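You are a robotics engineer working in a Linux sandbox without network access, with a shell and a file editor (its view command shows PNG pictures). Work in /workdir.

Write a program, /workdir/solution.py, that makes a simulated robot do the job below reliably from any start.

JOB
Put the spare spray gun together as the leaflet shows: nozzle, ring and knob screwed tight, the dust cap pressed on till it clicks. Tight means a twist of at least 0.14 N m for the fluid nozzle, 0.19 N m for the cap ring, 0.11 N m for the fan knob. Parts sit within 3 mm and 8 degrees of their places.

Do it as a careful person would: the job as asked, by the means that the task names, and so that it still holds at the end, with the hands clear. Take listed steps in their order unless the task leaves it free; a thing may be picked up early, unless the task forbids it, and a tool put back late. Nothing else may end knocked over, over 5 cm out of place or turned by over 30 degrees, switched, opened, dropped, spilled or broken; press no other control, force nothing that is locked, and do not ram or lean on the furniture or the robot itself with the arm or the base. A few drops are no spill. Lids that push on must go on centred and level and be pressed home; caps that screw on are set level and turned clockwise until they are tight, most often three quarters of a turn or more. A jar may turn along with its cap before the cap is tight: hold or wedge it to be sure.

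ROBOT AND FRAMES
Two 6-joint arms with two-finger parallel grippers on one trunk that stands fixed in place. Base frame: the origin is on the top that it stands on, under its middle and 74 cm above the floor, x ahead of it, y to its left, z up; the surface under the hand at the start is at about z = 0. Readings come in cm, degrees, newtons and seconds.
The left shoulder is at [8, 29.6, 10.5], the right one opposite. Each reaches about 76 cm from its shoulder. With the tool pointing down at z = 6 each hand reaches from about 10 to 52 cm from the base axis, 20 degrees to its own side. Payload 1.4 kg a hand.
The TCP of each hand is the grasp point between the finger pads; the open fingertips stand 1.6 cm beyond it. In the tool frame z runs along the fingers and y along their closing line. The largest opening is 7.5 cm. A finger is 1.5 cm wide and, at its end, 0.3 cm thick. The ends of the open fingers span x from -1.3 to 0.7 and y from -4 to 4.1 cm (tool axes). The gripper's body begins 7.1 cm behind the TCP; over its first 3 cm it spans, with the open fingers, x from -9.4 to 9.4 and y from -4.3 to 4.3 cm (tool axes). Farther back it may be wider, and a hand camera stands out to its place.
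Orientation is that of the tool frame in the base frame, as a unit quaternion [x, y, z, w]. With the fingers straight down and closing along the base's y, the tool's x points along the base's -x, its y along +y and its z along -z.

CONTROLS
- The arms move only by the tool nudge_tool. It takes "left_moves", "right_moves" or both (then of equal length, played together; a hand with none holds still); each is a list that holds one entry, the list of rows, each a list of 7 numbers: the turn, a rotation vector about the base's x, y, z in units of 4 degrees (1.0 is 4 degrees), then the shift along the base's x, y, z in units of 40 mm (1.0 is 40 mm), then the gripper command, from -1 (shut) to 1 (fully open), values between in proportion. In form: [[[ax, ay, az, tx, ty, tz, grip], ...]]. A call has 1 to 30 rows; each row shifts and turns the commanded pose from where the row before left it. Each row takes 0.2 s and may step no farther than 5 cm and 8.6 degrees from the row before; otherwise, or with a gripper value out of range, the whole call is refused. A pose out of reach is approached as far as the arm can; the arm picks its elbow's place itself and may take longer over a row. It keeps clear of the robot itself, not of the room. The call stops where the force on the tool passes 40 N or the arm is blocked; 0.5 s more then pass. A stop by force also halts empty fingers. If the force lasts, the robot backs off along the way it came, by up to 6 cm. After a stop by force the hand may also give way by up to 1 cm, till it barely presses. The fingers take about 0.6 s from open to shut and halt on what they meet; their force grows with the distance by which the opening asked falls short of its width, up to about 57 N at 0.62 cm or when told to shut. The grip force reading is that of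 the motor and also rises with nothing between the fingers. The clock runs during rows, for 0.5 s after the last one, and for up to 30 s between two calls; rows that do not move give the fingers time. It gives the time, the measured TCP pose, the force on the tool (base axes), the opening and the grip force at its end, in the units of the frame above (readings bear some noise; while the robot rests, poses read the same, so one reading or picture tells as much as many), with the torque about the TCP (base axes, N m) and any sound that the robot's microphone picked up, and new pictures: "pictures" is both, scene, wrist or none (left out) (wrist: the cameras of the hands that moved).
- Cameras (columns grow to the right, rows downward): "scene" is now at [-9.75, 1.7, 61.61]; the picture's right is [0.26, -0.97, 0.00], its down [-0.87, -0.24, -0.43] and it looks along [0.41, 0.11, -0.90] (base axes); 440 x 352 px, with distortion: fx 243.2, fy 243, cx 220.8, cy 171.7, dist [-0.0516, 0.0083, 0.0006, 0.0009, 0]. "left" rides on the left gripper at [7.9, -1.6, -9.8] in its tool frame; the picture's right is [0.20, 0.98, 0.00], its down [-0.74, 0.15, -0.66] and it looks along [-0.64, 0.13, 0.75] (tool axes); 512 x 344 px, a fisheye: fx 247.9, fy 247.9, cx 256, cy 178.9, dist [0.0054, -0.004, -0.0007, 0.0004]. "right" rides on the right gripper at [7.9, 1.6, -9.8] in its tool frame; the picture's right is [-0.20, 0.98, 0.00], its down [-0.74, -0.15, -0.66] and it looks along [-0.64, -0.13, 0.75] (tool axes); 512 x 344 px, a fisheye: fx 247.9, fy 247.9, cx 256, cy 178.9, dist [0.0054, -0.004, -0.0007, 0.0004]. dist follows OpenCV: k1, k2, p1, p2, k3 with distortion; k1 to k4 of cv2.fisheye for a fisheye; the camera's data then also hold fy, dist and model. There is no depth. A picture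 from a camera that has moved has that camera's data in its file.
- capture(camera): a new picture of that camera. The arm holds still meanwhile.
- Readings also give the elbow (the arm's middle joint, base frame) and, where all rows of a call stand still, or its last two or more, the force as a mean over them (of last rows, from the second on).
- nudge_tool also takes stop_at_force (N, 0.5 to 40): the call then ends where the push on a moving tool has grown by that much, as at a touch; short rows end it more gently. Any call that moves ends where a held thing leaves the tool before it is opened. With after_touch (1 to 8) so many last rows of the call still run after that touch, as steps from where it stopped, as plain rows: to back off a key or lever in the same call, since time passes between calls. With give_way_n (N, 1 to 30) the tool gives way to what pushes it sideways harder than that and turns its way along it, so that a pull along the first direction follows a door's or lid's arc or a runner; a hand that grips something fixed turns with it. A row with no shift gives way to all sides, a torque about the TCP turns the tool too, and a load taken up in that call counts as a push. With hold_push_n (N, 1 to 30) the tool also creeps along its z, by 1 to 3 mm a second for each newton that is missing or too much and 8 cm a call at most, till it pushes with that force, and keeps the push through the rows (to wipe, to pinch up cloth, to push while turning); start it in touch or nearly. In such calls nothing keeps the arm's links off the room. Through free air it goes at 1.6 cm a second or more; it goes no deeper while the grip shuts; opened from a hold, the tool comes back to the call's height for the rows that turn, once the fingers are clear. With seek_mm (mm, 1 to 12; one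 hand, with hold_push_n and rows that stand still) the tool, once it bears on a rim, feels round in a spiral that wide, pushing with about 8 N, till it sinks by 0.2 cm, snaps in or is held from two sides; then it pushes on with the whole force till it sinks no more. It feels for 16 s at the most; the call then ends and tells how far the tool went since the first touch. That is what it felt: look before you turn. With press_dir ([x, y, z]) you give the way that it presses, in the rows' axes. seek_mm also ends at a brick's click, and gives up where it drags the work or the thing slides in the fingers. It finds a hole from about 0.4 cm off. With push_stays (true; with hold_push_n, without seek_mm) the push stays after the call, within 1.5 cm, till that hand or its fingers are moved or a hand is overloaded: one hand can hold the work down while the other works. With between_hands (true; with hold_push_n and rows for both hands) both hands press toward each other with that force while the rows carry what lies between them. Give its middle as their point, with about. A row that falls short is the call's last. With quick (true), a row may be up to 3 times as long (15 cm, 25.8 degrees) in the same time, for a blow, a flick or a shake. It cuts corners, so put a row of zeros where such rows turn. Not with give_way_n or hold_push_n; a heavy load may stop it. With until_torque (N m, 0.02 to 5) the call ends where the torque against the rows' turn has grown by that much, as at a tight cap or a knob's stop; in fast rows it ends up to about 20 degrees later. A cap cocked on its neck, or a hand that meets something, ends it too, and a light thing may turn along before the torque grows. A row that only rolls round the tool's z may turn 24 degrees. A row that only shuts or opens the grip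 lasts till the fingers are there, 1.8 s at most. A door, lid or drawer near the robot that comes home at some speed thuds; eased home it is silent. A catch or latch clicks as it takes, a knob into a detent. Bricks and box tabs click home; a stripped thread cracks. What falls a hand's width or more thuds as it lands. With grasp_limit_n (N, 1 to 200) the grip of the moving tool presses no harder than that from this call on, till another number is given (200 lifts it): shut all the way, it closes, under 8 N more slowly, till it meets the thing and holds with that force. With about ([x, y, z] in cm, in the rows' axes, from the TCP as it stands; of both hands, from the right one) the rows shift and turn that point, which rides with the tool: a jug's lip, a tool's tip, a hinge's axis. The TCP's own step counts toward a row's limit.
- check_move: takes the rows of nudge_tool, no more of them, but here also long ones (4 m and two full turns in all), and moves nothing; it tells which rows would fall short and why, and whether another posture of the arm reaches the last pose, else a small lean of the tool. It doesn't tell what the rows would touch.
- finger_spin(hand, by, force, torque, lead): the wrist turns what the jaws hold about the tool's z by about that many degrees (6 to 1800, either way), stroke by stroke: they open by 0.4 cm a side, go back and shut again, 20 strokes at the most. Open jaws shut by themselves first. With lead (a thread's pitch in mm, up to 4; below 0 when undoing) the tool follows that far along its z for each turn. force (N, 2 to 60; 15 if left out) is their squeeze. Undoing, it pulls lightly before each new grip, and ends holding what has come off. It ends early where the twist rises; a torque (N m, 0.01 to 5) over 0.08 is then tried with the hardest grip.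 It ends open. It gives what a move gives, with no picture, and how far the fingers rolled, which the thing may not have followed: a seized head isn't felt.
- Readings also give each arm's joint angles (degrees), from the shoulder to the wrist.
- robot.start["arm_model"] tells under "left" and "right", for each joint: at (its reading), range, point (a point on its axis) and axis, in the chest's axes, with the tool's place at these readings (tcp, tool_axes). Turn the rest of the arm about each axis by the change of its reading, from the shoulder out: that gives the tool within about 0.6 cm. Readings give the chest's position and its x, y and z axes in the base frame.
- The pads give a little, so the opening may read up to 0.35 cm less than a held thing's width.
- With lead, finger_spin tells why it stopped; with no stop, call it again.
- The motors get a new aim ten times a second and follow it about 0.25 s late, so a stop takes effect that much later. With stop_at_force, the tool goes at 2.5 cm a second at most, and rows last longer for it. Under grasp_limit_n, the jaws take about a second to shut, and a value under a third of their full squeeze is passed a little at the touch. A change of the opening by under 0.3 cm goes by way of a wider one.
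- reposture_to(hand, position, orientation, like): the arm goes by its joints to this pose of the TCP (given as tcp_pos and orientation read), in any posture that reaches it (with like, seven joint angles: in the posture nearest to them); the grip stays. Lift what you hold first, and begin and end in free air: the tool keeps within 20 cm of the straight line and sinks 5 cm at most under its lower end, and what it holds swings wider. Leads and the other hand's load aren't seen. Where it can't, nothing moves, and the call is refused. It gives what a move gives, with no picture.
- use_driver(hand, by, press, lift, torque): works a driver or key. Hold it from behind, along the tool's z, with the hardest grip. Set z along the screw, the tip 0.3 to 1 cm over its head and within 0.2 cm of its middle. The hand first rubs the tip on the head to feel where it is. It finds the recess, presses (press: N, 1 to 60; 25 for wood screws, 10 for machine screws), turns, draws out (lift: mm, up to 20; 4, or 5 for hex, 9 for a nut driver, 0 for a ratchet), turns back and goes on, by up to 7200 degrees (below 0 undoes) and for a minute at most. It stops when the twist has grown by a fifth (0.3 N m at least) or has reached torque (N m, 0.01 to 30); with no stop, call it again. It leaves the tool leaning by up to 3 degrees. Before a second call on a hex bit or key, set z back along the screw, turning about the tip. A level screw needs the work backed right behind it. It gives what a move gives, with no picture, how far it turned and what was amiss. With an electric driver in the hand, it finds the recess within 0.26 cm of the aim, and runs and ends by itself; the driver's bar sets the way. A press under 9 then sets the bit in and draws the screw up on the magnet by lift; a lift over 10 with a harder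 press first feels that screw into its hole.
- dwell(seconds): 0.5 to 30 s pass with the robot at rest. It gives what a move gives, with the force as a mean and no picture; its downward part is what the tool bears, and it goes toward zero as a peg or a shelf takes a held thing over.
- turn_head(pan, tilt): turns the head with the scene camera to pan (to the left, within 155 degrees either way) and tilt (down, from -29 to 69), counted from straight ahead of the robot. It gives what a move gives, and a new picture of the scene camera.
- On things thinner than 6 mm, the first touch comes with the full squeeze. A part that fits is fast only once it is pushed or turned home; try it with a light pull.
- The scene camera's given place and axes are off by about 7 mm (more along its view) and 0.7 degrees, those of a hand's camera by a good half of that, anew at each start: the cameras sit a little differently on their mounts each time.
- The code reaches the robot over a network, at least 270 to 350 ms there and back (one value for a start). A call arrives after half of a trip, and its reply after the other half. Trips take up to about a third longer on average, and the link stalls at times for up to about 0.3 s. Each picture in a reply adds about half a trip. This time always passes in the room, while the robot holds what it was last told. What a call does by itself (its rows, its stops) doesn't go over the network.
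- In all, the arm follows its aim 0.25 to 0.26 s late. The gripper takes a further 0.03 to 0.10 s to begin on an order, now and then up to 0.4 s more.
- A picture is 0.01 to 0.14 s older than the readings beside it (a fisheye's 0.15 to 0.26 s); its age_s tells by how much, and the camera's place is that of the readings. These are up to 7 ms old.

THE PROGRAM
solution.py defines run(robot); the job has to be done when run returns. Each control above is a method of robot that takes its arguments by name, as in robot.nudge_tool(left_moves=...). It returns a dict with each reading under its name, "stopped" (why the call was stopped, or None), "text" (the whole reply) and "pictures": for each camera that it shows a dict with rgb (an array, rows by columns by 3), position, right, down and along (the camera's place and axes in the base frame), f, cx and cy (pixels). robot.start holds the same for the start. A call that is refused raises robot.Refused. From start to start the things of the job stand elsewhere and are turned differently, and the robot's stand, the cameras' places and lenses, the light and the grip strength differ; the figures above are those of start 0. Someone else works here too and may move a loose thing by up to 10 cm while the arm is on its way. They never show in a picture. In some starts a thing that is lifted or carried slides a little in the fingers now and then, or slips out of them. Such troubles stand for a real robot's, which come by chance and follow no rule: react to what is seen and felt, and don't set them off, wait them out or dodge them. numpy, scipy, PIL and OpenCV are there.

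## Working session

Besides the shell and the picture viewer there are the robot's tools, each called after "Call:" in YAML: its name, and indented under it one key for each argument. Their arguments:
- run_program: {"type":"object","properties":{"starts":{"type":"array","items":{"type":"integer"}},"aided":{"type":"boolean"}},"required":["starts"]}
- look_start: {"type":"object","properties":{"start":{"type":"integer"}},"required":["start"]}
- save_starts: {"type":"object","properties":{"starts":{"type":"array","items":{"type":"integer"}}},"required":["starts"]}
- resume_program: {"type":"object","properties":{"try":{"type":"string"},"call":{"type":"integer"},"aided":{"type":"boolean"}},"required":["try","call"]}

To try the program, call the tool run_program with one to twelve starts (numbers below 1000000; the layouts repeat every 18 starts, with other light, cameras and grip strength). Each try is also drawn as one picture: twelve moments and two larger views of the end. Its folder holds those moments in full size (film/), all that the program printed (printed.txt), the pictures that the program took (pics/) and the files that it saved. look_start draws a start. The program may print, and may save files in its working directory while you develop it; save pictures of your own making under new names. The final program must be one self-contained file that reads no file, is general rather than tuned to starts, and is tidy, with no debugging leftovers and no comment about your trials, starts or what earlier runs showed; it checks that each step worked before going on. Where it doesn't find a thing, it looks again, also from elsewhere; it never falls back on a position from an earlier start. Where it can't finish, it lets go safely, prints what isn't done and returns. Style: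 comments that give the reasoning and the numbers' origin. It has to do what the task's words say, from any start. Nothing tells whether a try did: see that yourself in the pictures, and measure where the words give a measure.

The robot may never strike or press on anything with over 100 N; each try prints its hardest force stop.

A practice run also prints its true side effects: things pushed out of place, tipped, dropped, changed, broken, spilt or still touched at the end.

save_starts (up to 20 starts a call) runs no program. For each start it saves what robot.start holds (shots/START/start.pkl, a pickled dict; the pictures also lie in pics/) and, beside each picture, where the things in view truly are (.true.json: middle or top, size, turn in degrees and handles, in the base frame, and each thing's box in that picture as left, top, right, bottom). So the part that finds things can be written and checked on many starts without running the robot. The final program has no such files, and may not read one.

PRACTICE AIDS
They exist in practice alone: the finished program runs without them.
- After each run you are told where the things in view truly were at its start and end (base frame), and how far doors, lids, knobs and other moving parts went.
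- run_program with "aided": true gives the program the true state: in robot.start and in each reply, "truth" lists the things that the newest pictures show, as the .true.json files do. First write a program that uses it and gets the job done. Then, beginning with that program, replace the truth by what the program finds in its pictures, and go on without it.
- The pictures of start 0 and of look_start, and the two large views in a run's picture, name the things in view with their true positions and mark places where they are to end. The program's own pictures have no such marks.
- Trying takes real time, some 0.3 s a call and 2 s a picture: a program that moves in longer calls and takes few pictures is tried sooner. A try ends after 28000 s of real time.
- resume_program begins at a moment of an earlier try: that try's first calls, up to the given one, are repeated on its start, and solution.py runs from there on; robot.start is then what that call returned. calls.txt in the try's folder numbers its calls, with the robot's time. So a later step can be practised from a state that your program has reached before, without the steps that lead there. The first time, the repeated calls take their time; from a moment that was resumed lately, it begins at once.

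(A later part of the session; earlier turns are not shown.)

```bash
cd /workdir && sed -n 521,1040p solution.py
```

```text
        self.solids = [piece for piece in pieces if isinstance(piece, Solid)]
        self.points = np.vstack([piece.points for piece in pieces])
        self.radius, self.height = np.hypot(*self.points[:, :2].T).max(), self.points[:, 2].max()
        self.middle = Z * self.height / 2
        self.room = [pillar(self.radius, (0, self.height))]

    def lowest(self, T):
        return apply(T, self.points)[:, 2].min()

    def resting(self, R, spot):
        """The pose in which it is turned by R, has its middle over the spot, and touches the spot's level."""
        T = pose(-R @ self.middle, R)
        return shifted(T, spot - Z * self.lowest(T))

    def upright(self, z, yaw=0.0):
        """The pose, in the gun's frame, in which it stands level at a height over its place."""
        return pose(self.axis + z * Z, turn(Z * yaw))

    def falls(self):
        """The leans (degrees) in which it can come to lie after a fall.

        The nozzle can lie on its cone, the knob on its neck's rim, and the air cap on its flange or on its horns."""
        return {SEAL: [0], NOZZLE: [0, 90, 119], AIR_CAP: [0, 98, 133], KNOB: [0, 62, 90, 180]}.get(self, [0, 90, 180])

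    def leaning(self, lean):
        """Its turn when it leans so: onto a flat of the nozzle, or with both horns of the air cap at one height."""
        return turn((X if self is AIR_CAP else Y) * lean)

    @property
    def two_faced(self):
        """Its outline is the same from both ends."""
        return self in (BAFFLE, RING, DUST_CAP)

    def turned_over(self, T):
        return T @ about(self.middle, 180 * X)


def lean_of(T):
    return angle_between(T[:3, 2], Z)


def lies(T):
    return 45 < lean_of(T) < 140


def drum(radius, low, high, material, chamfer=0.04):
    return lathe([(radius - 0.03, low), (radius, low + 0.03), (radius, high - chamfer), (radius - chamfer, high)],
                 material)


def hole(radius, z):
    """A hole in the top, or at z = 0 in the underside."""
    return Mark(circle(radius, z, 20), Z if z else -Z, "hole")


def hexagon(flats, low, high, material):
    """Two of its flats face along x."""
    return Solid(np.vstack([circle(flats / np.sqrt(3), z, 6) for z in (low, high)]) @ turn(Z * 30), material)


# The shapes are fitted to close pictures, and the heights on the gun follow from them. The fingertips reach
# under the two washers and meet the gun first, so these slide down the last bit of the post by themselves.
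BAFFLE = Part("air baffle", "blue", [drum(1.75, 0, 0.8, "blue"), hole(0.52, 0.8), hole(0.52, 0)],
              width=3.5, squeeze=20, tip=-0.1, waist=0.4,
              clear=NEEDLE_TOP, mouth=POST_TOP, past=16.4, rest=HEAD_TOP, seat=HEAD_TOP, peg=1.8)
SEAL = Part("nozzle seal", "white", [drum(0.978, 0, 0.4, "white"), hole(0.52, 0.4)],
            width=2.0, squeeze=12, tip=-0.25, waist=0.2,
            clear=NEEDLE_TOP, mouth=POST_TOP, past=16.85, rest=16.0, seat=16.0, peg=1.8)
NOZZLE = Part("fluid nozzle", "grey",
              [hexagon(1.915, 0, 1.03, "grey"), lathe([(0.937, 1.03), (0.31, 2.215)], "grey", 20),
               Mark(circle(0.937, 1.03, 20), Z, "seam"), hole(0.17, 2.215), hole(0.55, 0)],
              width=1.9, squeeze=30, tip=0.25, waist=0.55,
              clear=NEEDLE_TOP, mouth=POST_TOP, past=16.97, rest=16.7, seat=16.4, period=60, turns=3, tight=0.14)
AIR_CAP = Part("air cap", "red",
               [drum(1.8, 0, 0.48, "red"), drum(1.51, 0.48, 2.55, "red", 0.1), hole(0.5, 2.55), hole(1.2, 0),
                *(block((x - 0.24, x + 0.24), (-0.36, 0.36), (2.5, 3.6), "red", 0.05) for x in (-1.1, 1.1))],
               width=3.0, squeeze=35, tip=1.2, waist=1.8,
               clear=18.6, mouth=17.4, past=16.3, rest=16.0, seat=16.0, period=180)
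RING = Part("cap ring", "black",
            [lathe([(2.3, 0), (2.4, 0.1), (2.4, 2.6), (2.22, 2.82)], "black"), hole(1.58, 2.82), hole(1.98, 0)],
            width=4.8, squeeze=30, tip=0.8, waist=1.4,
            clear=19.6, mouth=17.3, past=14.85, rest=14.5, seat=14.03, turns=3, tight=0.19)
DUST_CAP = Part("dust cap", "yellow", [drum(1.85, 0, 3.45, "yellow", 0.17), hole(1.55, 0)],
                width=3.7, squeeze=45, tip=1.3, waist=1.7,
                clear=19.6, mouth=18.55, past=18.0, rest=17.06, seat=16.92)
KNOB = Part("fan knob", "gold",
            [drum(0.735, 0, 0.8, "gold"), lathe([(1.1, 0.78), (1.21, 0.88), (1.21, 1.91), (0.9, 2.21)], "gold"),
             hole(0.36, 0)],
            width=2.4, squeeze=30, tip=0.7, waist=1.4,
            clear=STUD_TOP, mouth=STUD_TOP, past=12.9, rest=12.6, seat=ARM_TOP, axis=STUD, turns=6, tight=0.11)
PARTS = [BAFFLE, SEAL, NOZZLE, AIR_CAP, RING, DUST_CAP, KNOB]      # the leaflet's order


# ---------------------------------------------------------------- kinematics

def hand_axes(heading, pitch):
    """The tool's axes when it leans forward by pitch from straight down, facing that heading."""
    return turn(Z * heading) @ turn(Y * (180 - pitch))


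class Chain:
    """One arm's six joints (degrees), for many postures at once."""

    JOINTS = [0, 1, 3, 4, 5, 6]     # the third entry of the robot's lists is no joint

    def __init__(self, start, side):
        model = start["arm_model"][side]
        chest = pose(start["chest position"], np.array(start["chest axes"], float).T)
        self.at = np.array(model["at"], float)[self.JOINTS]
        self.low, self.high = np.array(model["range"], float)[self.JOINTS].T
        # Near the fifth joint's ends the wrist is straight, and rows no longer tell its other two joints where to go.
        self.low[4], self.high[4] = self.low[4] + 18, self.high[4] - 18
        self.points = apply(chest, model["point"])[self.JOINTS]
        self.axes = unit(np.array(model["axis"], float)[self.JOINTS] @ chest[:3, :3].T)
        u, _, v = np.linalg.svd(np.array(model["tool_axes"], float).T)
        self.tool = chest @ pose(model["tcp"], u @ v)
        self.base = self.points[0] * (1, 1, 0)
        self.cross = np.cross(np.eye(3)[None], self.axes[:, None])

    def forward(self, q):
        """Tool poses, and each joint's point and axis."""
        a = np.radians(np.atleast_2d(q) - self.at)[..., None, None]
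        turns = np.eye(3) + np.sin(a) * self.cross + (1 - np.cos(a)) * (self.cross @ self.cross)
        R, t = np.tile(np.eye(3), (len(a), 1, 1)), np.zeros((len(a), 3))
        points, axes = [], []
        for i, (point, axis) in enumerate(zip(self.points, self.axes)):
            points.append(R @ point + t)
            axes.append(R @ axis)
            R = R @ turns[:, i]
            t = points[-1] - R @ point
        T = np.tile(np.eye(4), (len(a), 1, 1))
        T[:, :3, :3], T[:, :3, 3] = R, t
        return T @ self.tool, np.stack(points, 1), np.stack(axes, 1)

    def jacobian(self, q):
        """The tool's shift (cm) and turn (degrees) for a degree of each joint."""
        T, points, axes = self.forward(q)
        return T, np.concatenate([np.radians(np.cross(axes, T[:, None, :3, 3] - points)), axes], 2).transpose(0, 2, 1)

    def inverse(self, poses, seed=None):
        """Postures for these tool poses, and whether each was reached; the joints' ends are not heeded."""
        poses = np.asarray(poses).reshape(-1, 4, 4)
        if seed is None:
            q = np.tile(vec(0, 25, 80, 60, 90, 0), (len(poses), 1))
            wrist = poses[:, :3] @ vec(-4.4, 0, -16.5, 1)
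            out = bearing((wrist - self.base).T)
            q[:, 0] = self.at[0] + self.axes[0, 2] * (out - bearing(self.points[4] - self.base))
            q[:, 5] = np.sign(self.axes[5] @ self.tool[:3, 2]) * wrap(out + 90 - bearing(poses[:, :2, 1].T))
        else:
            q = np.broadcast_to(seed, (len(poses), 6)).astype(float)
        for _ in range(25):
            error, J = self.miss(poses, q, 0.3)
            if np.abs(error).max() < 1e-3:
                break
            Jt = J.transpose(0, 2, 1)
            step = np.linalg.solve(Jt @ J + 1e-4 * np.eye(6), Jt @ error[..., None])[..., 0]
            q = q + step * np.minimum(1, 25 / (np.abs(step).max(1, keepdims=True) + 1e-9))
        return q, np.abs(error).max(1) < 0.02

    def miss(self, poses, q, cm_per_degree):
        """By how much the postures miss the poses, and the Jacobians, with turns weighed against shifts."""
        T, J = self.jacobian(q)
        turns = Rotation.from_matrix(poses[:, :3, :3] @ T[:, :3, :3].transpose(0, 2, 1)).as_rotvec(degrees=True)
        weight = np.repeat([1, cm_per_degree], 3)
        return np.hstack([poses[:, :3, 3] - T[:, :3, 3], turns]) * weight, J * weight[:, None]

    def posture(self, joints, T):
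        """The joints' readings (in steps of 0.1 degrees), refined by the finer reading of the tool's pose."""
        q = np.array(joints, float)[self.JOINTS]
        (model,), (J,) = self.jacobian(q)
        error = np.r_[T[:3, 3] - model[:3, 3], rotvec(T[:3, :3] @ model[:3, :3].T)]
        weighted = J.T / vec(0.006, 0.006, 0.006, 0.035, 0.035, 0.035) ** 2
        return q + np.linalg.solve(weighted @ J + np.eye(6) / 0.03 ** 2, weighted @ error)

    def reach_left(self, q):
        """How much farther (cm) the wrist could get from the shoulder."""
        shoulder, elbow, wrist = np.moveaxis(self.forward(q)[1][:, 1:4], 1, 0)
        upper, fore, both = np.linalg.norm([elbow - shoulder, wrist - elbow, wrist - shoulder], axis=2)
        return upper + fore - both

    def links(self, q):
        """The base, upper arm, forearm and wrist as rods: (one end, other end, radius)."""
        _, p, axes = self.forward(q)
        foot = np.broadcast_to(self.base, p[:, 0].shape)
        return [(foot, p[:, 1], 5.0), (p[:, 1], p[:, 2], 4.6), (p[:, 2], p[:, 3], 5.0),
                (p[:, 4] - 4 * axes[:, 4] * np.sign(((p[:, 4] - p[:, 5]) * axes[:, 4]).sum(1))[:, None], p[:, 4], 4.0)]


def rod_distance(points, a, b):
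    """Distance of points (postures x points x 3) from rods (postures x 3)."""
    d, ab = points - a[:, None], (b - a)[:, None]
    t = np.clip((d * ab).sum(-1) / (ab * ab).sum(-1), 0, 1)
    return np.linalg.norm(d - t[..., None] * ab, axis=-1)


# ---------------------------------------------------------------- keeping clear

class Room:
    """The table and all that stands on it, as boxes and upright cylinders."""

    def __init__(self):
        self.things = {}

    def put(self, name, obstacles, T=np.eye(4)):
        self.things[name] = [(inv(T @ place), half, radius) for place, half, radius in obstacles]

    def distance(self, points, skip=()):
        points = points.astype(np.float32)
        best = np.full(points.shape[:-1], 99.0) if "table" in skip else points[..., 2].copy()
        for name, obstacles in self.things.items():
            for view, half, radius in obstacles if name not in skip else ():
                view = view.astype(np.float32)
                x, y, z = np.moveaxis(np.abs(points @ view[:3, :3].T + view[:3, 3]) - half.astype(np.float32), -1, 0)
                side = np.hypot(np.maximum(x, 0), np.maximum(y, 0)) + np.minimum(np.maximum(x, y), 0) - radius
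                d = np.hypot(np.maximum(side, 0), np.maximum(z, 0)) + np.minimum(np.maximum(side, z), 0)
                best = np.minimum(best, d)
        return best


# Degrees of each joint that move the hand about as far as one row may (4 cm or 8 degrees).
STRIDE = vec(5.5, 5.5, 6.5, 8, 8, 8)
# A little chance in each choice keeps a second try from repeating the first.
CHANCE = np.random.default_rng(0)


def between(a, b, fineness=1.0):
    """Postures on the straight way from a to b, without a."""
    n = max(1, int(np.ceil(np.linalg.norm((b - a) / STRIDE) * fineness)))
    return np.linspace(a, b, n + 1)[1:]


def route(clearance, start, goal, known, low, high, margin):
    """The corners of a short way between two postures, or None: a roadmap whose edges are checked on demand.

    Its nodes are random ones and the known ones; by these a hand can always leave the way it came.
    Near an end that is itself closer than the margin to something, the way only has to get no closer."""
    ends = np.array([start, goal])
    at_ends = np.minimum(clearance(ends), margin) - 0.2

    def free(postures):
        away = np.linalg.norm((postures[:, None] - ends) / STRIDE, axis=2)
        return clearance(postures) >= np.minimum((at_ends + 0.7 * np.maximum(away - 0.5, 0)).min(1), margin)

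    if free(between(start, goal, 3)).all():
        return ends
    for count, spread in ((200, 3), (500, 5), (900, 8)):
        along = np.clip(CHANCE.uniform(-0.3, 1.3, (count, 1)), 0, 1)
        aside = CHANCE.normal(size=(count, 6)) * STRIDE * spread * CHANCE.uniform(0.2, 1, (count, 1))
        nodes = np.vstack([known, np.clip(start + along * (goal - start) + aside, low + 3, high - 3)])
        nodes = np.vstack([ends, nodes[free(nodes)]])
        cost = np.linalg.norm((nodes[:, None] - nodes) / STRIDE, axis=2) + 1.5
        checked = set()
        for _ in range(count):
            lengths, before = dijkstra(cost, indices=0, return_predecessors=True)
            if np.isinf(lengths[1]):
                break
            path = [1]
            while path[0]:
                path.insert(0, before[path[0]])
            for i, j in zip(path, path[1:]):
                if (i, j) not in checked and not free(between(nodes[i], nodes[j], 3)).all():
                    cost[i, j] = cost[j, i] = 0
                    break
                checked.add((i, j))
            else:
                return nodes[path]
    return None


# ---------------------------------------------------------------- finding things

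def on_table(x, y, heading):
    return pose((x, y, 0), turn(Z * heading))


def flat_distance(a, b):
    return np.linalg.norm((a - b)[..., :2], axis=-1)


def ramp(value, low, high):
    return np.clip((value - low) / (high - low), 0, 1)


def gun_colours(picture):
    """How well each pixel suits the gun's brass body and its iron foot.

    Against the picture's median, brass has 24 to 37 % less blue than red and green; iron is 0.4 to 0.6 as bright."""
    soft = cv2.GaussianBlur(picture.rgb, (0, 0), 0.8) + 1
    r, g, b = np.moveaxis(soft / np.median(soft, (0, 1)), -1, 0)
    warm = (r + g) / 2
    return {"brass": ramp((warm - b) / (warm + 0.1), 0.08, 0.22) * ramp(g / r, 0.72, 0.82),
            "iron": ramp(warm, 0.85, 0.6)}


def placed_points(points, places):
    """Points of a thing, for many places (x, y, heading) on the table."""
    c, s = (f(np.radians(places[:, 2:])) for f in (np.cos, np.sin))
    x, y, z = points.T
    return np.stack([places[:, :1] + c * x - s * y, places[:, 1:2] + s * x + c * y, np.tile(z, (len(places), 1))], -1)


def grid(*ranges):
    return np.stack(np.meshgrid(*[np.arange(*r) for r in ranges], indexing="ij"), -1).reshape(-1, len(ranges))


def find_leaflet(picture, camera, hidden):
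    """How well the leaflet's print correlates at its best, and its pose there. hidden marks the robot's pixels."""
    shade = np.array([["#+.".index(c) for c in row] for row in LEAFLET_PRINT], np.float32)
    row, column = np.indices(shade.shape)
    up = 30.4 - 1.5 * (row + 0.5)
    face = np.stack([column - 20.5, -9.65 + 0.5 * up, 0.866 * up], -1)
    view = inv(camera)

    def scores(places, blur, stride):
        grey = cv2.GaussianBlur(picture.rgb.mean(-1), (0, 0), blur)
        model = cv2.GaussianBlur(shade, (0, 0), blur / 3)[::stride, ::2].ravel()
        pixels = picture.project(apply(view, placed_points(face[::stride, ::2].reshape(-1, 3), places)))
        u, v = np.moveaxis(np.clip(np.rint(pixels), 0, picture.size - 1).astype(int), -1, 0)
        seen = picture.inside(pixels, 0) & ~hidden[v, u]
        n = seen.sum(1, keepdims=True) + 1e-6
        a, b = ((w - (w * seen).sum(1, keepdims=True) / n) * seen for w in (grey[v, u], model))
        return (a * b).sum(1) / np.sqrt((a * a).sum(1) * (b * b).sum(1) + 1e-6) * (n[:, 0] / len(model)) ** 0.3

    places = grid((30, 80, 2.0), (-50, 60, 2.0), (-150, -20, 6.0))
    coarse = np.concatenate([scores(chunk, 3.5, 2) for chunk in np.array_split(places, 20)])
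    best = (-1, None)
    for place in places[np.argsort(-coarse)[:8]]:
        for step, blur in ((1, 2.2), (0.5, 1.2), (0.25, 1.2)):
            near = place + grid((-2, 3), (-2, 3), (-2, 3)) * vec(1, 1, 2) * step
            score = scores(near, blur, 1)
            place = near[score.argmax()]
        best = max(best, (score.max(), place), key=lambda found: found[0])
    return best[0], on_table(*best[1])


def find_gun(picture, camera, hidden):
    """The support of the gun's outline, and its pose. It is sought wherever brass stands on a dark foot."""
    view, likeness = inv(camera), {name: image * ~hidden for name, image in gun_colours(picture).items()}
    spots = grid((10, 60, 1.0), (-50, 51, 1.0), (0, 1))

    def share(material, points):
        return picture.sample(picture.project(apply(view, spots[:, None] + points)), likeness[material]).mean(1)

    response = share("brass", circle(1.5, 9, 12)) * share("iron", circle(4, 0, 16))
    best, enough = (0.0, None), 0.4 * response.max()
    for _ in range(4):
        spot = spots[response.argmax()]
        for heading in range(-180, 180, 15) if response.max() > enough else ():
            prior = view @ on_table(*spot[:2], heading)
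            start = slide_to_edges(picture, GUN, prior, reach=7, likeness=likeness)
            fit = Fit(picture, GUN, prior, (2, 2, 0.8, 0.7, 0.7, 10), start=start, reach=4)
            T = camera @ fit.T
            best = max(best, (fit.support, on_table(*T[:2, 3], bearing(T[:, 0]))), key=lambda found: found[0])
        response[flat_distance(spots, spot) < 3] = 0
    return best


def covered(picture, T, pieces, grow=0):
    """The pixels of a shape whose pose in the camera's frame is T."""
    mask = np.zeros(picture.rgb.shape[:2], np.uint8)
    for piece in pieces:
        corners = piece.outline(inv(T)[:3, 3]) if isinstance(piece, Solid) else piece.points
        if len(corners) < 16:
            corners = np.linspace(corners, np.roll(corners, -1, 0), 6, endpoint=False, axis=1).reshape(-1, 3)
        seen = apply(T, corners)
        pixels = np.rint(picture.project(seen[seen[:, 2] > -0.3 * np.linalg.norm(seen, axis=1)])).astype(np.int32)
        if len(pixels) > 2:
            cv2.fillPoly(mask, [pixels], 1)
    return cv2.dilate(mask, np.ones((2 * grow + 1,) * 2)) > 0


# Hue (degrees), its tolerance, and the saturations from which a colour begins to count and counts fully.
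# They were measured against the table's colour.
HUES = {"blue": (-105, 25, 0.08, 0.18), "red": (28, 11, 0.2, 0.35), "yellow": (74, 13, 0.17, 0.28),
        "gold": (70, 14, 0.05, 0.12), "brown": (45, 13, 0.06, 0.13)}
WORK_AREA = vec(2, -60), vec(64, 60)


class View:
    """A picture from a known place, in which to find parts. Its colours are taken against the table's.

    scenery: the known things, as (pieces, pose in the camera's frame); hidden: the pixels that they cover."""

    def __init__(self, picture, camera, scenery, hidden):
        self.picture, self.camera, self.scenery = picture, camera, scenery
        self.pixels = np.moveaxis(np.indices(hidden.shape)[::-1], 0, -1).astype(float)
        self.rays = picture.rays(self.pixels[::2, ::2]) @ camera[:3, :3].T
        self.shown = ~hidden & picture.inside(self.pixels, 0)
        soft = cv2.GaussianBlur(picture.rgb, (0, 0), 0.7) + 6
        samples = soft[::2, ::2][self.over_table(0)[1]]
        samples = np.log(samples if len(samples) > 200 else soft[self.shown])
        table = np.median(samples, 0)
        for width in (0.08, 0.04, 0.025):
            d = samples - table
            weight = np.exp(-0.5 * (d.var(1) * 3 / width ** 2 + (d.mean(1) / 0.25) ** 2)) + 1e-12
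            table = weight @ samples / weight.sum()
        colour = soft / np.exp(table).astype(np.float32)
        self.level = colour.mean(-1)
        r, g, b = np.moveaxis(colour, -1, 0) / (3 * self.level)
        self.hue, self.saturation = np.degrees(np.arctan2((r + g) / 2 - b, r - g)), np.hypot((r + g) / 2 - b, r - g)
        small = np.clip(np.where(self.shown, self.level, 0.9)[::3, ::3] * 128, 0, 255).astype(np.uint8)
        around = cv2.medianBlur(small, 25 if picture.fisheye else 9).astype(np.float32) / 128
        self.contrast = self.level / cv2.resize(around + 0.01, hidden.shape[::-1])
        # Things have crisp edges; the table and the shadows on it have none.
        shade = np.log(self.level + 0.15)
        fine, coarse = (cv2.GaussianBlur(shade, (0, 0), blur) for blur in (0.7, 1.8))
        self.detail = cv2.GaussianBlur(np.abs(fine - coarse), (0, 0), 1)
        self.board = self.likeness("brown")
        self.bare = ramp(self.saturation, 0.06, 0.035) * ramp(self.level, 0.35, 0.5) * ramp(self.level, 1.35, 1.2)

    def over_table(self, z):
        """For every other pixel: its spot at height z, and whether that shows and is within the arms' reach."""
        spots = self.camera[:3, 3] + self.rays * ((z - self.camera[2, 3]) / np.minimum(self.rays[..., 2:], -1e-3))
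        within = np.all((spots[..., :2] > WORK_AREA[0]) & (spots[..., :2] < WORK_AREA[1]), -1)
        return spots, self.shown[::2, ::2] & within

    def likeness(self, colour, over_board=False):
        if colour in HUES:
            hue, width, low, high = HUES[colour]
            return ramp(np.abs(wrap(self.hue - hue)), 1.6 * width, 0.8 * width) * ramp(self.saturation, low, high)
        plain = ramp(self.saturation, 0.1, 0.05)
        if colour == "black":
            return plain * ramp(self.level, 0.55, 0.35)
        if colour == "white":
            if not over_board:
                return plain * ramp(self.contrast, 1.1, 1.3)
            return ramp(self.saturation, 0.13, 0.07) * ramp(self.level, 0.45, 0.75) * self.board_outline()
        return ramp(self.detail, 0.005, 0.02)

    def board_outline(self):
        """The pixels within the outline of the largest patch of the peg board's colour."""
        mask, brown = np.zeros(self.shown.shape, np.uint8), (self.board > 0.5) & self.shown
        patches = cv2.findContours(brown.astype(np.uint8), cv2.RETR_EXTERNAL, cv2.CHAIN_APPROX_SIMPLE)[0]
        if patches:
            cv2.fillPoly(mask, [cv2.convexHull(max(patches, key=cv2.contourArea))], 1)
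        return cv2.erode(mask, np.ones((3, 3)))

    def blobs(self, part, z, allowed):
        """Spots where a patch of the part's size has its colour and the surroundings have not, best first."""
        spots, usable = self.over_table(z + part.height / 2)
        usable[usable] = allowed(spots[usable])
        spots, (u, v) = spots[usable], self.pixels[::2, ::2][usable].T
        size = np.sqrt(part.radius * (part.radius + part.height) / 2) * self.picture.f[0]
        size = size / np.linalg.norm(spots - self.camera[:3, 3], axis=1)
        likeness, shown = self.likeness(part.colour, z > 0), self.shown | (part is NOZZLE)
        sums = [cv2.integral(image.astype(np.float32)) for image in (likeness * shown, shown)]

        def total(half):
            u0, u1 = (np.clip(np.rint(u + 0.5 + s * half), 0, self.picture.size[0]).astype(int) for s in (-1, 1))
            v0, v1 = (np.clip(np.rint(v + 0.5 + s * half), 0, self.picture.size[1]).astype(int) for s in (-1, 1))
            return np.array([s[v1, u1] - s[v0, u1] - s[v1, u0] + s[v0, u0] for s in sums])

        halo = 3 * (part is NOZZLE)
        inner, outer = total(0.8 * size + halo / 3), total(1.7 * size + 1.5 * halo) - total(1.1 * size + halo)
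        response = inner[0] / (0.7 * inner[1] + 0.3 * (1.6 * size) ** 2 + 1) - outer[0] / (outer[1] + 1)
        while len(response) and response.max() > 0.12:
            best = response.argmax()
            yield spots[best] * (1, 1, 0) + z * Z
            response[np.hypot(u - u[best], v - v[best]) < 2 * size[best]] = 0

    def match(self, part, T, spins=(0,), doubt=0.45, expected=False):
        """Fits the part near a pose, from starts that are spun about the vertical. Gives a score (0 to 1) and the pose.

        doubt: how far off (in the part's radii) it may be; expected: it was seen there before.
        The score weighs its edges, and its colour inside against outside."""
        view, fits, raised = inv(self.camera), [], part.lowest(T) > BOARD_TOP / 2
        likeness, middle, lying = self.likeness(part.colour, raised), apply(T, part.middle), lies(T)
        size = part.radius * self.picture.f[0] / np.linalg.norm(middle - self.camera[:3, 3])
        for spin in spins if size > 9 or lying else spins[:1]:
            spun = about(middle, Z * spin) @ T
            start = slide_to_edges(self.picture, part.pieces, view @ spun, self.scenery, int(size * doubt) + 2,
                                   {part.colour: likeness * (part is not NOZZLE)})
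            spread = turned_spread(spun[:3, :3].T, (3, 3, 0.2, 0.7, 0.7, 20 if part.period or lying else 0.1))
            spread[5, 5] += 30 ** 2 * (lying and part is AIR_CAP)
            fits.append(Fit(self.picture, part.pieces, view @ spun, spread, self.scenery, part.middle, start, reach=3))
        fit = max(fits, key=lambda fit: fit.evidence)
        away = cv2.distanceTransform((~covered(self.picture, fit.T, part.solids)).astype(np.uint8), cv2.DIST_L2, 3)
        inside, rim = self.shown & (away == 0), self.shown & (away > 1.5) & (away < 0.3 * size + 3.5)
        holes = [piece for piece in part.pieces if piece.material == "hole" and piece.faces(inv(fit.T)[:3, 3])]
        body = inside & ~covered(self.picture, fit.T, holes)
        if min(body.sum(), rim.sum()) < 5:
            return 0.0, None
        ground = (self.board if raised else self.bare)[rim].mean()
        score = (fit.support * ramp(inside.sum() / size ** 2 / (1 + part.height / part.radius), 0.12, 0.75)
                 * ramp(ground, 0.1, 0.5 if raised else 0.8))
        if part is NOZZLE:
            # Its colour is nearly the table's, so it has to be the one crisp thing in smooth surroundings.
            beyond = (away > 4) & (away < 0.4 * size + 7) & (self.shown | (not expected))
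            around = np.percentile(np.r_[self.detail[beyond], 0], 50 if expected else 85)
            score *= ramp(around / np.percentile(self.detail[inside], 70), 0.7, 0.3)
            score *= ramp(inside.sum() / size ** 2, 1.5, 2.5) * ramp(self.saturation[inside].mean(), 0.07, 0.045)
            score *= ramp(np.median(self.contrast[inside]), 0.35, 0.5)
        else:
            score *= ramp(likeness[body].mean() - likeness[rim].mean(), 0, 0.35 if part is SEAL else 0.6)
        return score, self.camera @ fit.T

    def right_way_round(self, part, T):
        """From 1 to -1: whether the end of the baffle or the dust cap that faces the camera looks as it should.

        The ten holes in the baffle's top make the brightness swing by 0.12 or more; its underside stays under 0.02.
        The dust cap's middle is 0.85 to 1.05 times as bright as its rim at the top, and 0.3 to 0.55 at the mouth."""
        eye = unit(apply(inv(T), self.camera[:3, 3]) - part.middle)

        def levels(radius):
            ring = circle(radius, part.height * (eye[2] > 0), 90)
            return self.picture.sample(self.picture.project(apply(inv(self.camera) @ T, ring)), self.level)

        if part is BAFFLE:
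            waves = np.abs(np.fft.rfft(levels(1.32)))
            top = ramp(2 * waves[10] / waves[0], 0.02, 0.07)
        else:
            top = ramp(np.median(levels(0.75)) / np.median(levels(1.7)), 0.55, 0.85)
        return np.sign(eye[2]) * ramp(abs(eye[2]), 0.2, 0.4) * (2 * top - 1)

    def find(self, part, levels, allowed, leans=(0,)):
        """The best (score, pose) for the part resting at one of these levels and leans, on a spot that is allowed."""
        best = 0.0, None
        for z in levels:
            for spot, _ in zip(self.blobs(part, z, allowed), range(6 if len(leans) == 1 else 3)):
                for lean in leans if z <= BOARD_TOP else [0]:
```

```bash
cd /workdir && sed -n 1041,1520p solution.py
```

```text
                    spins = range(0, 360 if lean % 180 else part.period or 1, 30)
                    found = self.match(part, part.resting(part.leaning(lean), spot), spins)
                    best = max(best, found, key=lambda found: found[0])
                if best[0] > 0.8:
                    return best
        return best


def likeliest_lie(part, views, levels, leans, spot):
    """The (score, pose) for a part near a spot that suits all these views best."""
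    def near(spots):
        return flat_distance(spots, spot) < 4

    guesses = [view.find(part, levels, near, [lean]) for view in views for lean in leans]
    best = 0.0, None
    for T in [T for score, T in guesses if score > 0.15]:
        found = [(view, *view.match(part, T, doubt=0.5, expected=True)) for view in views]
        found = [(view, score, seen) for view, score, seen in found if score > 0.1]
        if not found:
            continue
        # Of the fits, the one counts whose axis agrees best with the others'.
        axis = sum(score * seen[:3, 2] for _, score, seen in found)
        T = max(found, key=lambda fit: fit[2][:3, 2] @ axis + 0.005 * fit[1])[2]
        if part in (BAFFLE, DUST_CAP):
            votes = sum(score * view.right_way_round(part, seen) for view, score, seen in found)
            T = part.turned_over(T) if votes < 0 else T
        score = sum(score for _, score, _ in found) / len(views)
        best = max(best, (score, T), key=lambda found: found[0])
    return best


# ---------------------------------------------------------------- calibration

class Calibration:
    """A Kalman filter for the gun's place and for what makes each hand lie elsewhere than it is read.

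    Joint offsets, a slightly tilted base and the camera's seat explain the gun's looks from all sides
    to 0.4 mm. What is left is the slack: it holds only near the posture where it was seen."""

    SPREADS = {"offset": (1.2, 1, 1, 3, 2, 2.5), "slack": (0.1, 0.05, 0.05, 0.06, 0.09, 0.09),
               "base": (0.3, 0.3, 0.2, 0.6, 0.6, 0.01), "mount": (0.4, 0.4, 0.4, 0.4, 0.4, 0.4)}

    def __init__(self):
        names = [(side, name) for side in ("left", "right") for name in self.SPREADS]
        self.index = {key: slice(3 + 6 * i, 9 + 6 * i) for i, key in enumerate(names)}
        self.spread = np.concatenate([(1, 1, 2), *(self.SPREADS[name] for _, name in names)])
        self.begin(np.eye(4))

    def begin(self, gun):
        """Forgets all but this rough pose of the gun."""
        self.x, self.P = np.zeros(len(self.spread)), np.diag(self.spread ** 2)
        self.x[:3] = *gun[:2, 3], bearing(gun[:, 0])

    def get(self, side, name):
        return self.x[self.index[side, name]]

    def forget_slack(self, side, degrees_moved):
        keep = np.ones(len(self.x))
        keep[self.index[side, "slack"]] = 0.8 * np.exp(-degrees_moved / 8)
        self.x *= keep
        self.P = self.P * np.outer(keep, keep) + np.diag((1 - keep ** 2) * self.spread ** 2)

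    def update(self, residual, noise):
        """Takes in a measurement, unless it is too unlikely. residual() must work from self.x."""
        before = self.x.copy()
        for _ in range(2):
            here, r, H = self.x.copy(), residual(), []
            for step in 1e-3 * np.eye(len(here)):
                self.x = here + step
                H.append((r - residual()) / 1e-3)
            H = np.array(H).T
            S = H @ self.P @ H.T + noise
            surprise = r + H @ (here - before)
            gain = self.P @ H.T @ np.linalg.inv(S)
            self.x = before + gain @ surprise
        if surprise @ np.linalg.solve(S, surprise) > 60:
            self.x = before
            return False
        self.P = self.P - gain @ S @ gain.T
        return True


# ---------------------------------------------------------------- one arm

class Setback(Exception):
    """A step did not work out, and things have to be looked at again."""


OPEN = 7.5
# The arm folded up over its base, fingers ahead and about 30 cm high. One arm waits so while the other works.
FOLDED = vec(0, -25, 80, 75, 90, 0)
# Friction lets each motor rest this far (degrees) behind its aim; from back-and-forth steps.
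DEAD_BAND = vec(0.22, 0.25, 0.5, 0.35, 0.3, 0.33)
# The shoulder's friction grows with its load: to this much for each cm that the wrist stands out.
BAND_BY_REACH = vec(0, 0.018, 0, 0, 0, 0)
# The base joint bears no weight, so its link floats in the gear's play.
PLAY = vec(0.13, 0, 0, 0, 0, 0)
# N m for a degree between aim and joint; from the force readings while pressing.
STIFFNESS = np.radians(vec(80, 80, 80, 40, 10, 10))


class Arm:
    """Moves one arm. Postures are those of the motors; poses are true ones, by the calibration."""

    def __init__(self, robot, side, room, calibration, sounds):
        self.robot, self.side, self.room, self.calibration, self.sounds = robot, side, room, calibration, sounds
        self.chain = Chain(robot.start, side)
        self.nominal_mount = nominal_mount(side)
        self.other = None
        self.part, self.held = None, None       # what the hand holds, and its pose in the tool's frame
        self.setbacks = 0                       # how many there were since it took that up
        self.link = self.chain.at.copy()
        self.read(robot.start)
        self.aim, self.centre, self.seen_from = self.q.copy(), np.zeros(6), self.q.copy()
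        self.opening = self.sent_opening = OPEN
        self.calibrated = False
        self.leeway = 0.0                       # by how much (cm) the hand may cut into the rods of its own arm
        self.trail, self.barred = [FOLDED], []  # the corners of its ways so far, and postures at which it was held up

    def read(self, reply):
        def value(name):
            return reply[f"{self.side}_{name}"]
        T = pose(value("tcp_pos"), Rotation.from_quat(value("orientation")).as_matrix())
        self.q = self.chain.posture(value("joint angles"), T)
        self.link = np.clip(self.link, self.q - PLAY, self.q + PLAY)
        self.gap, self.force, self.moment = value("finger_gap"), vec(*value("ft_force")), vec(*value("moment"))
        self.listen(reply)

    def listen(self, reply):
        self.sounds.extend(re.findall("snap|click|pop", str(reply.get("heard"))))

    def hold(self, part, T):
        self.part, self.held, self.setbacks = part, inv(self.tool) @ T, 0

    # -- where things are

    def errors(self):
        """What has to be added to the joints' readings, and the motion from the arm's read base to its true one."""
        offset, slack, base = (self.calibration.get(self.side, name) for name in ("offset", "slack", "base"))
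        return offset + slack, pose(base[:3]) @ about(self.chain.base, base[3:])

    @property
    def mount(self):
        return moved(self.nominal_mount, self.calibration.get(self.side, "mount"), np.zeros(3))

    def tools(self, postures):
        offset, base = self.errors()
        return base @ self.chain.forward(postures + offset)[0]

    @property
    def tool(self):
        return self.tools(self.link)[0]

    @property
    def heading(self):
        return bearing(self.tool[:, 1]) - 90

    @property
    def camera(self):
        return self.tool @ self.mount

    def solve(self, poses, seed=None):
        """Postures for these poses, and how many degrees each keeps from the joints' ends (-99: none)."""
        offset, base = self.errors()
        q, reached = self.chain.inverse(inv(base) @ poses, seed)
        q = q - offset
        return q, np.where(reached, np.minimum(q - self.chain.low, self.chain.high - q).min(1), -99)

    def balls(self, postures, gap=None):
        """Middles and radii of balls that cover the hand, with its load, and of those that cover the arm."""
        hand = hand_balls(self.gap if gap is None else gap, self.nominal_mount[:3, 3])
        if self.part:
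            load = *apply(self.held, self.part.middle), np.hypot(self.part.radius, self.part.height / 2)
            hand = np.vstack([load, hand])
        T = self.tools(postures)
        rods = list(zip(self.chain.links(postures), (2, 6, 6, 2)))
        return ((np.einsum("nij,bj->nbi", T[:, :3, :3], hand[:, :3]) + T[:, None, :3, 3], hand[:, 3]),
                (np.concatenate([np.linspace(a, b, n, axis=1) for (a, b, _), n in rods], 1),
                 np.concatenate([np.full(n, r) for (_, _, r), n in rods])))

    def clearance(self, postures, skip=(), gap=None, touching=()):
        """How far (cm) the arm keeps from the room, from its own base and from the other, folded, arm.

        The things in skip do not count; those in touching count for all but the fingertips and the load."""
        postures = np.atleast_2d(postures)
        (hand, hand_radii), (arm, arm_radii) = self.balls(postures, gap)
        points, radii = np.concatenate([hand, arm[:, 4:]], 1), np.r_[hand_radii, arm_radii[4:]]
        n = TIP_BALLS + bool(self.part)
        best = np.minimum((self.room.distance(points[:, :n], (*skip, *touching)) - radii[:n]).min(1),
                          (self.room.distance(points[:, n:], skip) - radii[n:]).min(1))
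        for a, b, radius in self.chain.links(postures)[:2]:
            best = np.minimum(best, (rod_distance(hand, a, b) - hand_radii - radius).min(1) + self.leeway)
        for middles, other_radii in self.other.balls(FOLDED[None], OPEN):
            apart = cdist(points.reshape(-1, 3), middles[0]).reshape(*points.shape[:2], -1)
            best = np.minimum(best, (apart - other_radii - radii[:, None]).min((1, 2)) - 1.5)
        for q in self.barred:
            best = np.minimum(best, 1.5 * np.linalg.norm((postures - q) / STRIDE, axis=1) - 2)
        return best

    # -- moving

    def dead_band(self, q):
        wrist = self.chain.forward(q)[1][0, 3]
        return np.maximum(DEAD_BAND, BAND_BY_REACH * flat_distance(wrist, self.chain.base))

    def play(self, aims, **options):
        """Sends the motors through these aims, a row each, after the fingers have gone to their opening.

        Tells why the robot stopped, if it did."""
        aims = [*aims] if self.opening == self.sent_opening else [self.aim, *aims]
        ends = np.vstack([self.aim, aims])
        T = self.chain.forward(ends)[0]
        # A row may shift by 5 cm and turn by 8.6 degrees.
        sizes = [max(np.linalg.norm((b - a)[:3, 3]) / 4.6, np.linalg.norm(rotvec(b @ inv(a))) / 8.1)
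                 for a, b in zip(T, T[1:])]
        aims = np.vstack([np.linspace(a, b, int(size) + 2)[1:] for a, b, size in zip(ends, ends[1:], sizes)])
        self.sent_opening = self.opening
        grip = float(np.clip(2 * self.opening / OPEN - 1, -1, 1))
        for i in range(0, len(aims), 30):
            chunk = aims[i:i + 30]
            T = self.chain.forward(np.vstack([self.aim, chunk]))[0]
            rows = [[*(rotvec(b[:3, :3] @ a[:3, :3].T) / 4).tolist(), *((b - a)[:3, 3] / 4).tolist(), grip]
                    for a, b in zip(T, T[1:])]
            motor = self.q
            for aim in chunk - self.centre:
                band = self.dead_band(aim)
                motor = np.clip(motor, aim - band, aim + band)
                self.link = np.clip(self.link, motor - PLAY, motor + PLAY)
            reply = self.robot.nudge_tool(**{f"{self.side}_moves": [rows]}, **options)
            self.read(reply)
            # A row that falls short ends the call as a stop does, and the next rows count from where the hand is.
            stopped = "fell short" if "out of reach" in reply["text"] else reply["stopped"]
            self.aim = self.q + self.centre if stopped else chunk[-1].copy()
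            if stopped:
                if "fell short" in stopped or "blocked" in stopped:
                    self.barred.append(self.q)
                return stopped
        return None

    def learn_centre(self, before, gain):
        """After a move through free air: a motor that turned rests at the trailing end of its dead band."""
        behind, turned, band = self.aim - self.q, self.q - before, self.dead_band(self.q)
        self.centre = np.clip(self.centre, behind - band, behind + band)
        self.centre += gain * (np.abs(turned) > 0.12) * (behind - np.sign(turned) * band - self.centre)

    @property
    def lead(self):
        """Where each aim stands in its dead band, from -1 to 1."""
        return (self.aim - self.centre - self.link) / (self.dead_band(self.q) + PLAY)

    def aims_for(self, postures):
        """Aims that take the links through these postures, leading each by its friction and play."""
        lead, aims = self.lead, []
        for q, step in zip(postures, np.diff(np.vstack([self.link, postures]), axis=0)):
            lead = np.clip(lead + step / 0.05, -1, 1)
            aims.append(q + self.centre + lead * (self.dead_band(q) + PLAY))
        return np.clip(aims + aims[-1:], self.chain.low + 0.1, self.chain.high - 0.1)

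    def follow(self, postures, free=True):
        """Goes through these postures; free says that nothing touches the hand at their end."""
        before = np.vstack([self.q, postures])[max(len(postures) - 2, 0)]
        stopped = self.play(self.aims_for(postures))
        if stopped:
            raise Setback(f"the {self.side} arm {stopped}")
        if free:
            self.learn_centre(before, 0.6 if len(postures) > 1 else 0.9)

    def travel(self, goal, margin=2.5):
        """Goes to a posture by a free way, if need be with less than the margin (cm)."""
        for margin in (margin, 1.2):
            way = route(self.clearance, self.q, goal, self.trail[-40:], self.chain.low, self.chain.high, margin)
            if way is not None:
                break
        else:
            raise Setback(f"the {self.side} arm found no free way")
        self.trail.extend(way[1:])
        legs = [between(a, b, 1.25) for a, b in zip(way, way[1:])]
        # Short steps at each corner keep the lagging arm from cutting it.
        self.follow(np.vstack([np.vstack([leg[:-1], 0.75 * leg[-1] + 0.25 * np.vstack([a, leg])[-2], leg[-1]])
                               for a, leg in zip(way, legs)]))

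    def postures(self, poses, seed):
        """Postures that take the tool through these poses.

        Where a joint would pass its end, it stays there, and the hand keeps its place but leans a little."""
        offset, base = self.errors()
        low, high = self.chain.low + 0.7, self.chain.high - 0.7
        postures = []
        for T in poses:
            (seed,), (room,) = self.solve(T, seed)
            if room < -12:
                raise Setback(f"a pose is out of the {self.side} arm's reach")
            q = np.clip(seed, low, high)
            for _ in range(3 if room < 0.7 else 0):
                (error,), (J,) = self.chain.miss((inv(base) @ T)[None], q + offset, 0.02)
                q = np.clip(q + np.linalg.pinv(J * (q > low) * (q < high)) @ error, low, high)
            postures.append(q)
        return np.array(postures)

    def go(self, goal, margin=2.0):
        self.travel(self.postures([goal], None)[0], margin)

    def glide(self, goal, step=1.0, free=True):
        """Takes the tool straight to a pose, in rows of so many cm (or four times as many degrees)."""
        here, centre = self.tool, self.centre
        shift, spin = goal[:3, 3] - here[:3, 3], rotvec(goal[:3, :3] @ here[:3, :3].T)
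        n = int(max(np.linalg.norm(shift), np.linalg.norm(spin) / 4) / step) + 1
        self.follow(self.postures([pose(here[:3, 3] + t * shift, turn(t * spin) @ here[:3, :3])
                                   for t in np.linspace(0, 1, n + 1)[1:]], self.q), free)
        if free and np.linalg.norm((goal - self.tool)[:3, 3]) > 1.5:
            self.held_back(centre)

    def held_back(self, centre):
        """What the last moves seemed to tell of the arm's sag came from a touch, so the old figure is restored."""
        self.centre = centre
        self.relax()
        raise Setback(f"something holds the {self.side} hand back")

    @property
    def point(self):
        """What has to be placed exactly, in the tool's frame: the load's underside, or the fingertips."""
        return self.held[:3, 3] if self.part else Z * 1.3

    def jacobian(self):
        """That point's shift (cm) and the tool's turn (degrees) for a degree of each joint."""
        (T,), (J,) = self.chain.jacobian(self.link + self.errors()[0])
        return np.vstack([J[:3] + np.radians(np.cross(J[3:].T, T[:3, :3] @ self.point)).T, J[3:]])

    def settle(self, goal, within=(0.06, 0.06, 0.12), tries=5):
        """Corrects the pose till the readings put the point within so many cm of its goal.

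        A joint that goes on the way it went lands within about 0.05 degrees, one that turns back within 0.18.
        So each step moves those joints only that promise the least error."""
        weight, centre = vec(*(0.06 / np.asarray(within)), 0.05, 0.05, 0.04), self.centre
        # The steps are reckoned as linear, which holds for small turns only.
        if np.linalg.norm(rotvec(goal @ inv(self.tool))) > 6:
            self.glide(goal)
        for _ in range(tries):
            error = np.r_[apply(goal, self.point) - apply(self.tool, self.point), rotvec(goal @ inv(self.tool))]
            if np.all(np.abs(error) < (*within, 2, 2, 2)):
                break
            J, best = self.jacobian() * weight[:, None], (np.inf, None)
            for chosen in np.ndindex((2,) * 6):
                step = np.linalg.pinv(J * chosen) @ (error * weight) * chosen
                doubt = np.where(step * self.lead > 0.5 * np.abs(step), 0.05, 0.18) * chosen
                cost = ((J @ step - error * weight) ** 2).sum() + ((J * doubt) ** 2).sum()
                best = min(best, (cost, step), key=lambda option: option[0])
            if not best[1].any():
                break
            step = best[1] + 0.05 * np.sign(best[1]) * (np.abs(best[1]) < 0.05)
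            self.follow([np.clip(self.link + step, self.chain.low + 0.7, self.chain.high - 0.7)])
        if np.linalg.norm(apply(goal, self.point) - apply(self.tool, self.point)) > 0.6:
            self.held_back(centre)

    def give(self, force):
        """How far (degrees) the aims have to lie beyond the joints for the point to push with this force (N)."""
        return np.degrees(self.jacobian()[:3].T @ force) / 100 / STIFFNESS

    def relax(self):
        """Takes the aims back to where the arm is, so that it no longer pushes."""
        self.play([self.q + self.centre])

    def set_fingers(self, opening, **options):
        self.opening = opening
        self.play([self.aim], **options)

    def picture(self):
        if np.any(self.q != self.seen_from):
            self.calibration.forget_slack(self.side, np.linalg.norm(self.q - self.seen_from))
        self.seen_from = self.q.copy()
        reply = self.robot.capture(camera=self.side)
        self.listen(reply)
        return Picture(reply["pictures"][self.side])


# ---------------------------------------------------------------- seeing the workplace

GUN_PIVOT = 13 * Z
FIXTURES = "gun", "booth", "leaflet", "stand"
STAND = [lathe([(5, 0), (5, 3)], "stand", 12, (-0.5, 0)), lathe([(2.5, 0), (2.5, 25)], "stand", 12, (-1.5, 0)),
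         *(block((1.5, 10.5), (y - 11, y + 11), (0, 0.4), "stand") for y in (-30, 30))]
# The head's pole stands between the arms and leans back. The robot keeps out of a box 6 cm high round the pole's
# foot and round each arm's base plate, as check_move shows.
STAND_ROOM = [pillar(3.5, (0, 25), (-1.5, 0)), pillar(6, (25, 70), (-5, 0)), box((-6, 4.5), (-5.5, 5.5), (0, 6)),
              *(box((2, 10), (y - 10.7, y + 10.7), (0, 6)) for y in (-30, 30))]


def vantages(arm):
    """Poses all over an arm's reach from which its camera looks at the table."""
    return [pose(arm.chain.base + turn(Z * out) @ X * reach + Z * height, hand_axes(out + aside, pitch))
            for out in np.sign(arm.chain.base[1]) * np.arange(-100, 51, 25) for reach in (20, 30, 40)
            for aside in (-70, 0, 70) for height, pitch in ((8, -15), (13, 10), (24, 25))]


class Cell:
    """The robot with all that it knows of the workplace."""

    def __init__(self, robot):
        self.robot, self.room, self.calibration = robot, Room(), Calibration()
        self.sounds = []                    # the clicks and pops heard since the last part was brought to the gun
        left, right = (Arm(robot, side, self.room, self.calibration, self.sounds) for side in ("left", "right"))
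        self.arms, left.other, right.other = (left, right), right, left
        self.room.put("stand", STAND_ROOM)
        self.leaflet_from_gun = None        # the leaflet's pose, with its place counted from the gun's
        self.leeway = 0.0                   # by how much (cm) a hand may cut into the leaflet's place, as it was seen
        self.places, self.sure = {}, {}     # the poses of the loose parts, and the scores with which they were seen
        self.fitted = {}                    # the poses, in the gun's frame, of the parts that are on it
        self.done = []                      # those of them that are finished
        self.missed_at = {part: [] for part in PARTS}
        # The heights at which each part may rest, and its leans; they grow when it is missed or falls.
        self.levels, self.leans = {part: [part.peg] for part in PARTS}, {part: [0] for part in PARTS}
        self.doubted = set()

    @property
    def gun(self):
        return on_table(*self.calibration.x[:3])

    @property
    def leaflet(self):
        """The head's camera errs much alike on the gun and on the leaflet, so what corrects one corrects the other."""
        return shifted(self.leaflet_from_gun, self.gun[:3, 3])

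    # -- keeping track

    def note_gun(self):
        self.room.put("gun", GUN_ROOM, self.gun)
        self.room.put("booth", BOOTH_ROOM, self.gun)
        self.room.put("leaflet", LEAFLET_ROOM, self.leaflet @ pose(Y * self.leeway))
        self.room.put("berth", LEAFLET_BERTH, self.leaflet)

    def note(self, part, T, score=1.0):
        self.places[part], self.sure[part] = T, score
        self.room.put(part.name, part.room, T)
        if all(washer in self.places and self.places[washer][2, 3] > washer.peg - 0.4 for washer in (BAFFLE, SEAL)):
            a, b = self.places[BAFFLE][:3, 3], self.places[SEAL][:3, 3]
            if flat_distance(a, b) < 9:
                self.room.put("board", BOARD_ROOM, on_table(*(a + b)[:2] / 2, bearing(b - a)))

    def forget(self, part):
        self.places.pop(part, None)
        self.room.things.pop(part.name, None)

    def miss(self, part, spot, fallen=False):
        """The part is not where it was thought to be."""
        self.forget(part)
        self.missed_at[part] = [*([] if fallen else self.missed_at[part][-2:]), spot]
        self.levels[part] = sorted({0, *self.levels[part]}, reverse=True)
        if fallen or any(self.leans[part]):
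            self.doubt(part)

    def doubt(self, part):
        """From now on the part may lie in any way, on the table, on the board or on its peg."""
        self.levels[part], self.leans[part] = sorted({0, BOARD_TOP, part.peg}, reverse=True), part.falls()
        self.doubted.add(part)

    def trust(self, part):
        """From now on the part is taken to lie as it was noted."""
        T = self.places[part]
        self.levels[part] = [min(self.levels[part], key=lambda z: abs(z - part.lowest(T)))]
        self.leans[part] = [min(part.falls(), key=lambda lean: abs(lean - lean_of(T)))]
        self.doubted.discard(part)

    def set_fitted(self, part, T):
        """Enters a part's pose on the gun; None takes it off."""
        self.fitted = {other: place for other, place in {**self.fitted, part: T}.items() if place is not None}
        self.room.put("stack", [(place @ other.room[0][0], *other.room[0][1:]) for other, place in self.fitted.items()],
                      self.gun)

    # -- pictures

    def robot_mask(self, picture, camera, arms):
        """The pixels that these arms may hide."""
        mask = np.zeros(picture.rgb.shape[:2], np.uint8)
        for arm in arms:
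            for middles, radii in arm.balls(arm.q[None]):
                seen = apply(inv(camera), middles[0])
                sizes = (1.25 * radii + 0.7) * picture.f[0] / np.linalg.norm(seen, axis=1)
                for pixel, size, depth in zip(picture.project(seen), sizes, seen[:, 2]):
                    if depth > 3:
                        cv2.circle(mask, tuple(pixel.astype(int)), int(size * 1.15), 1, -1)
```

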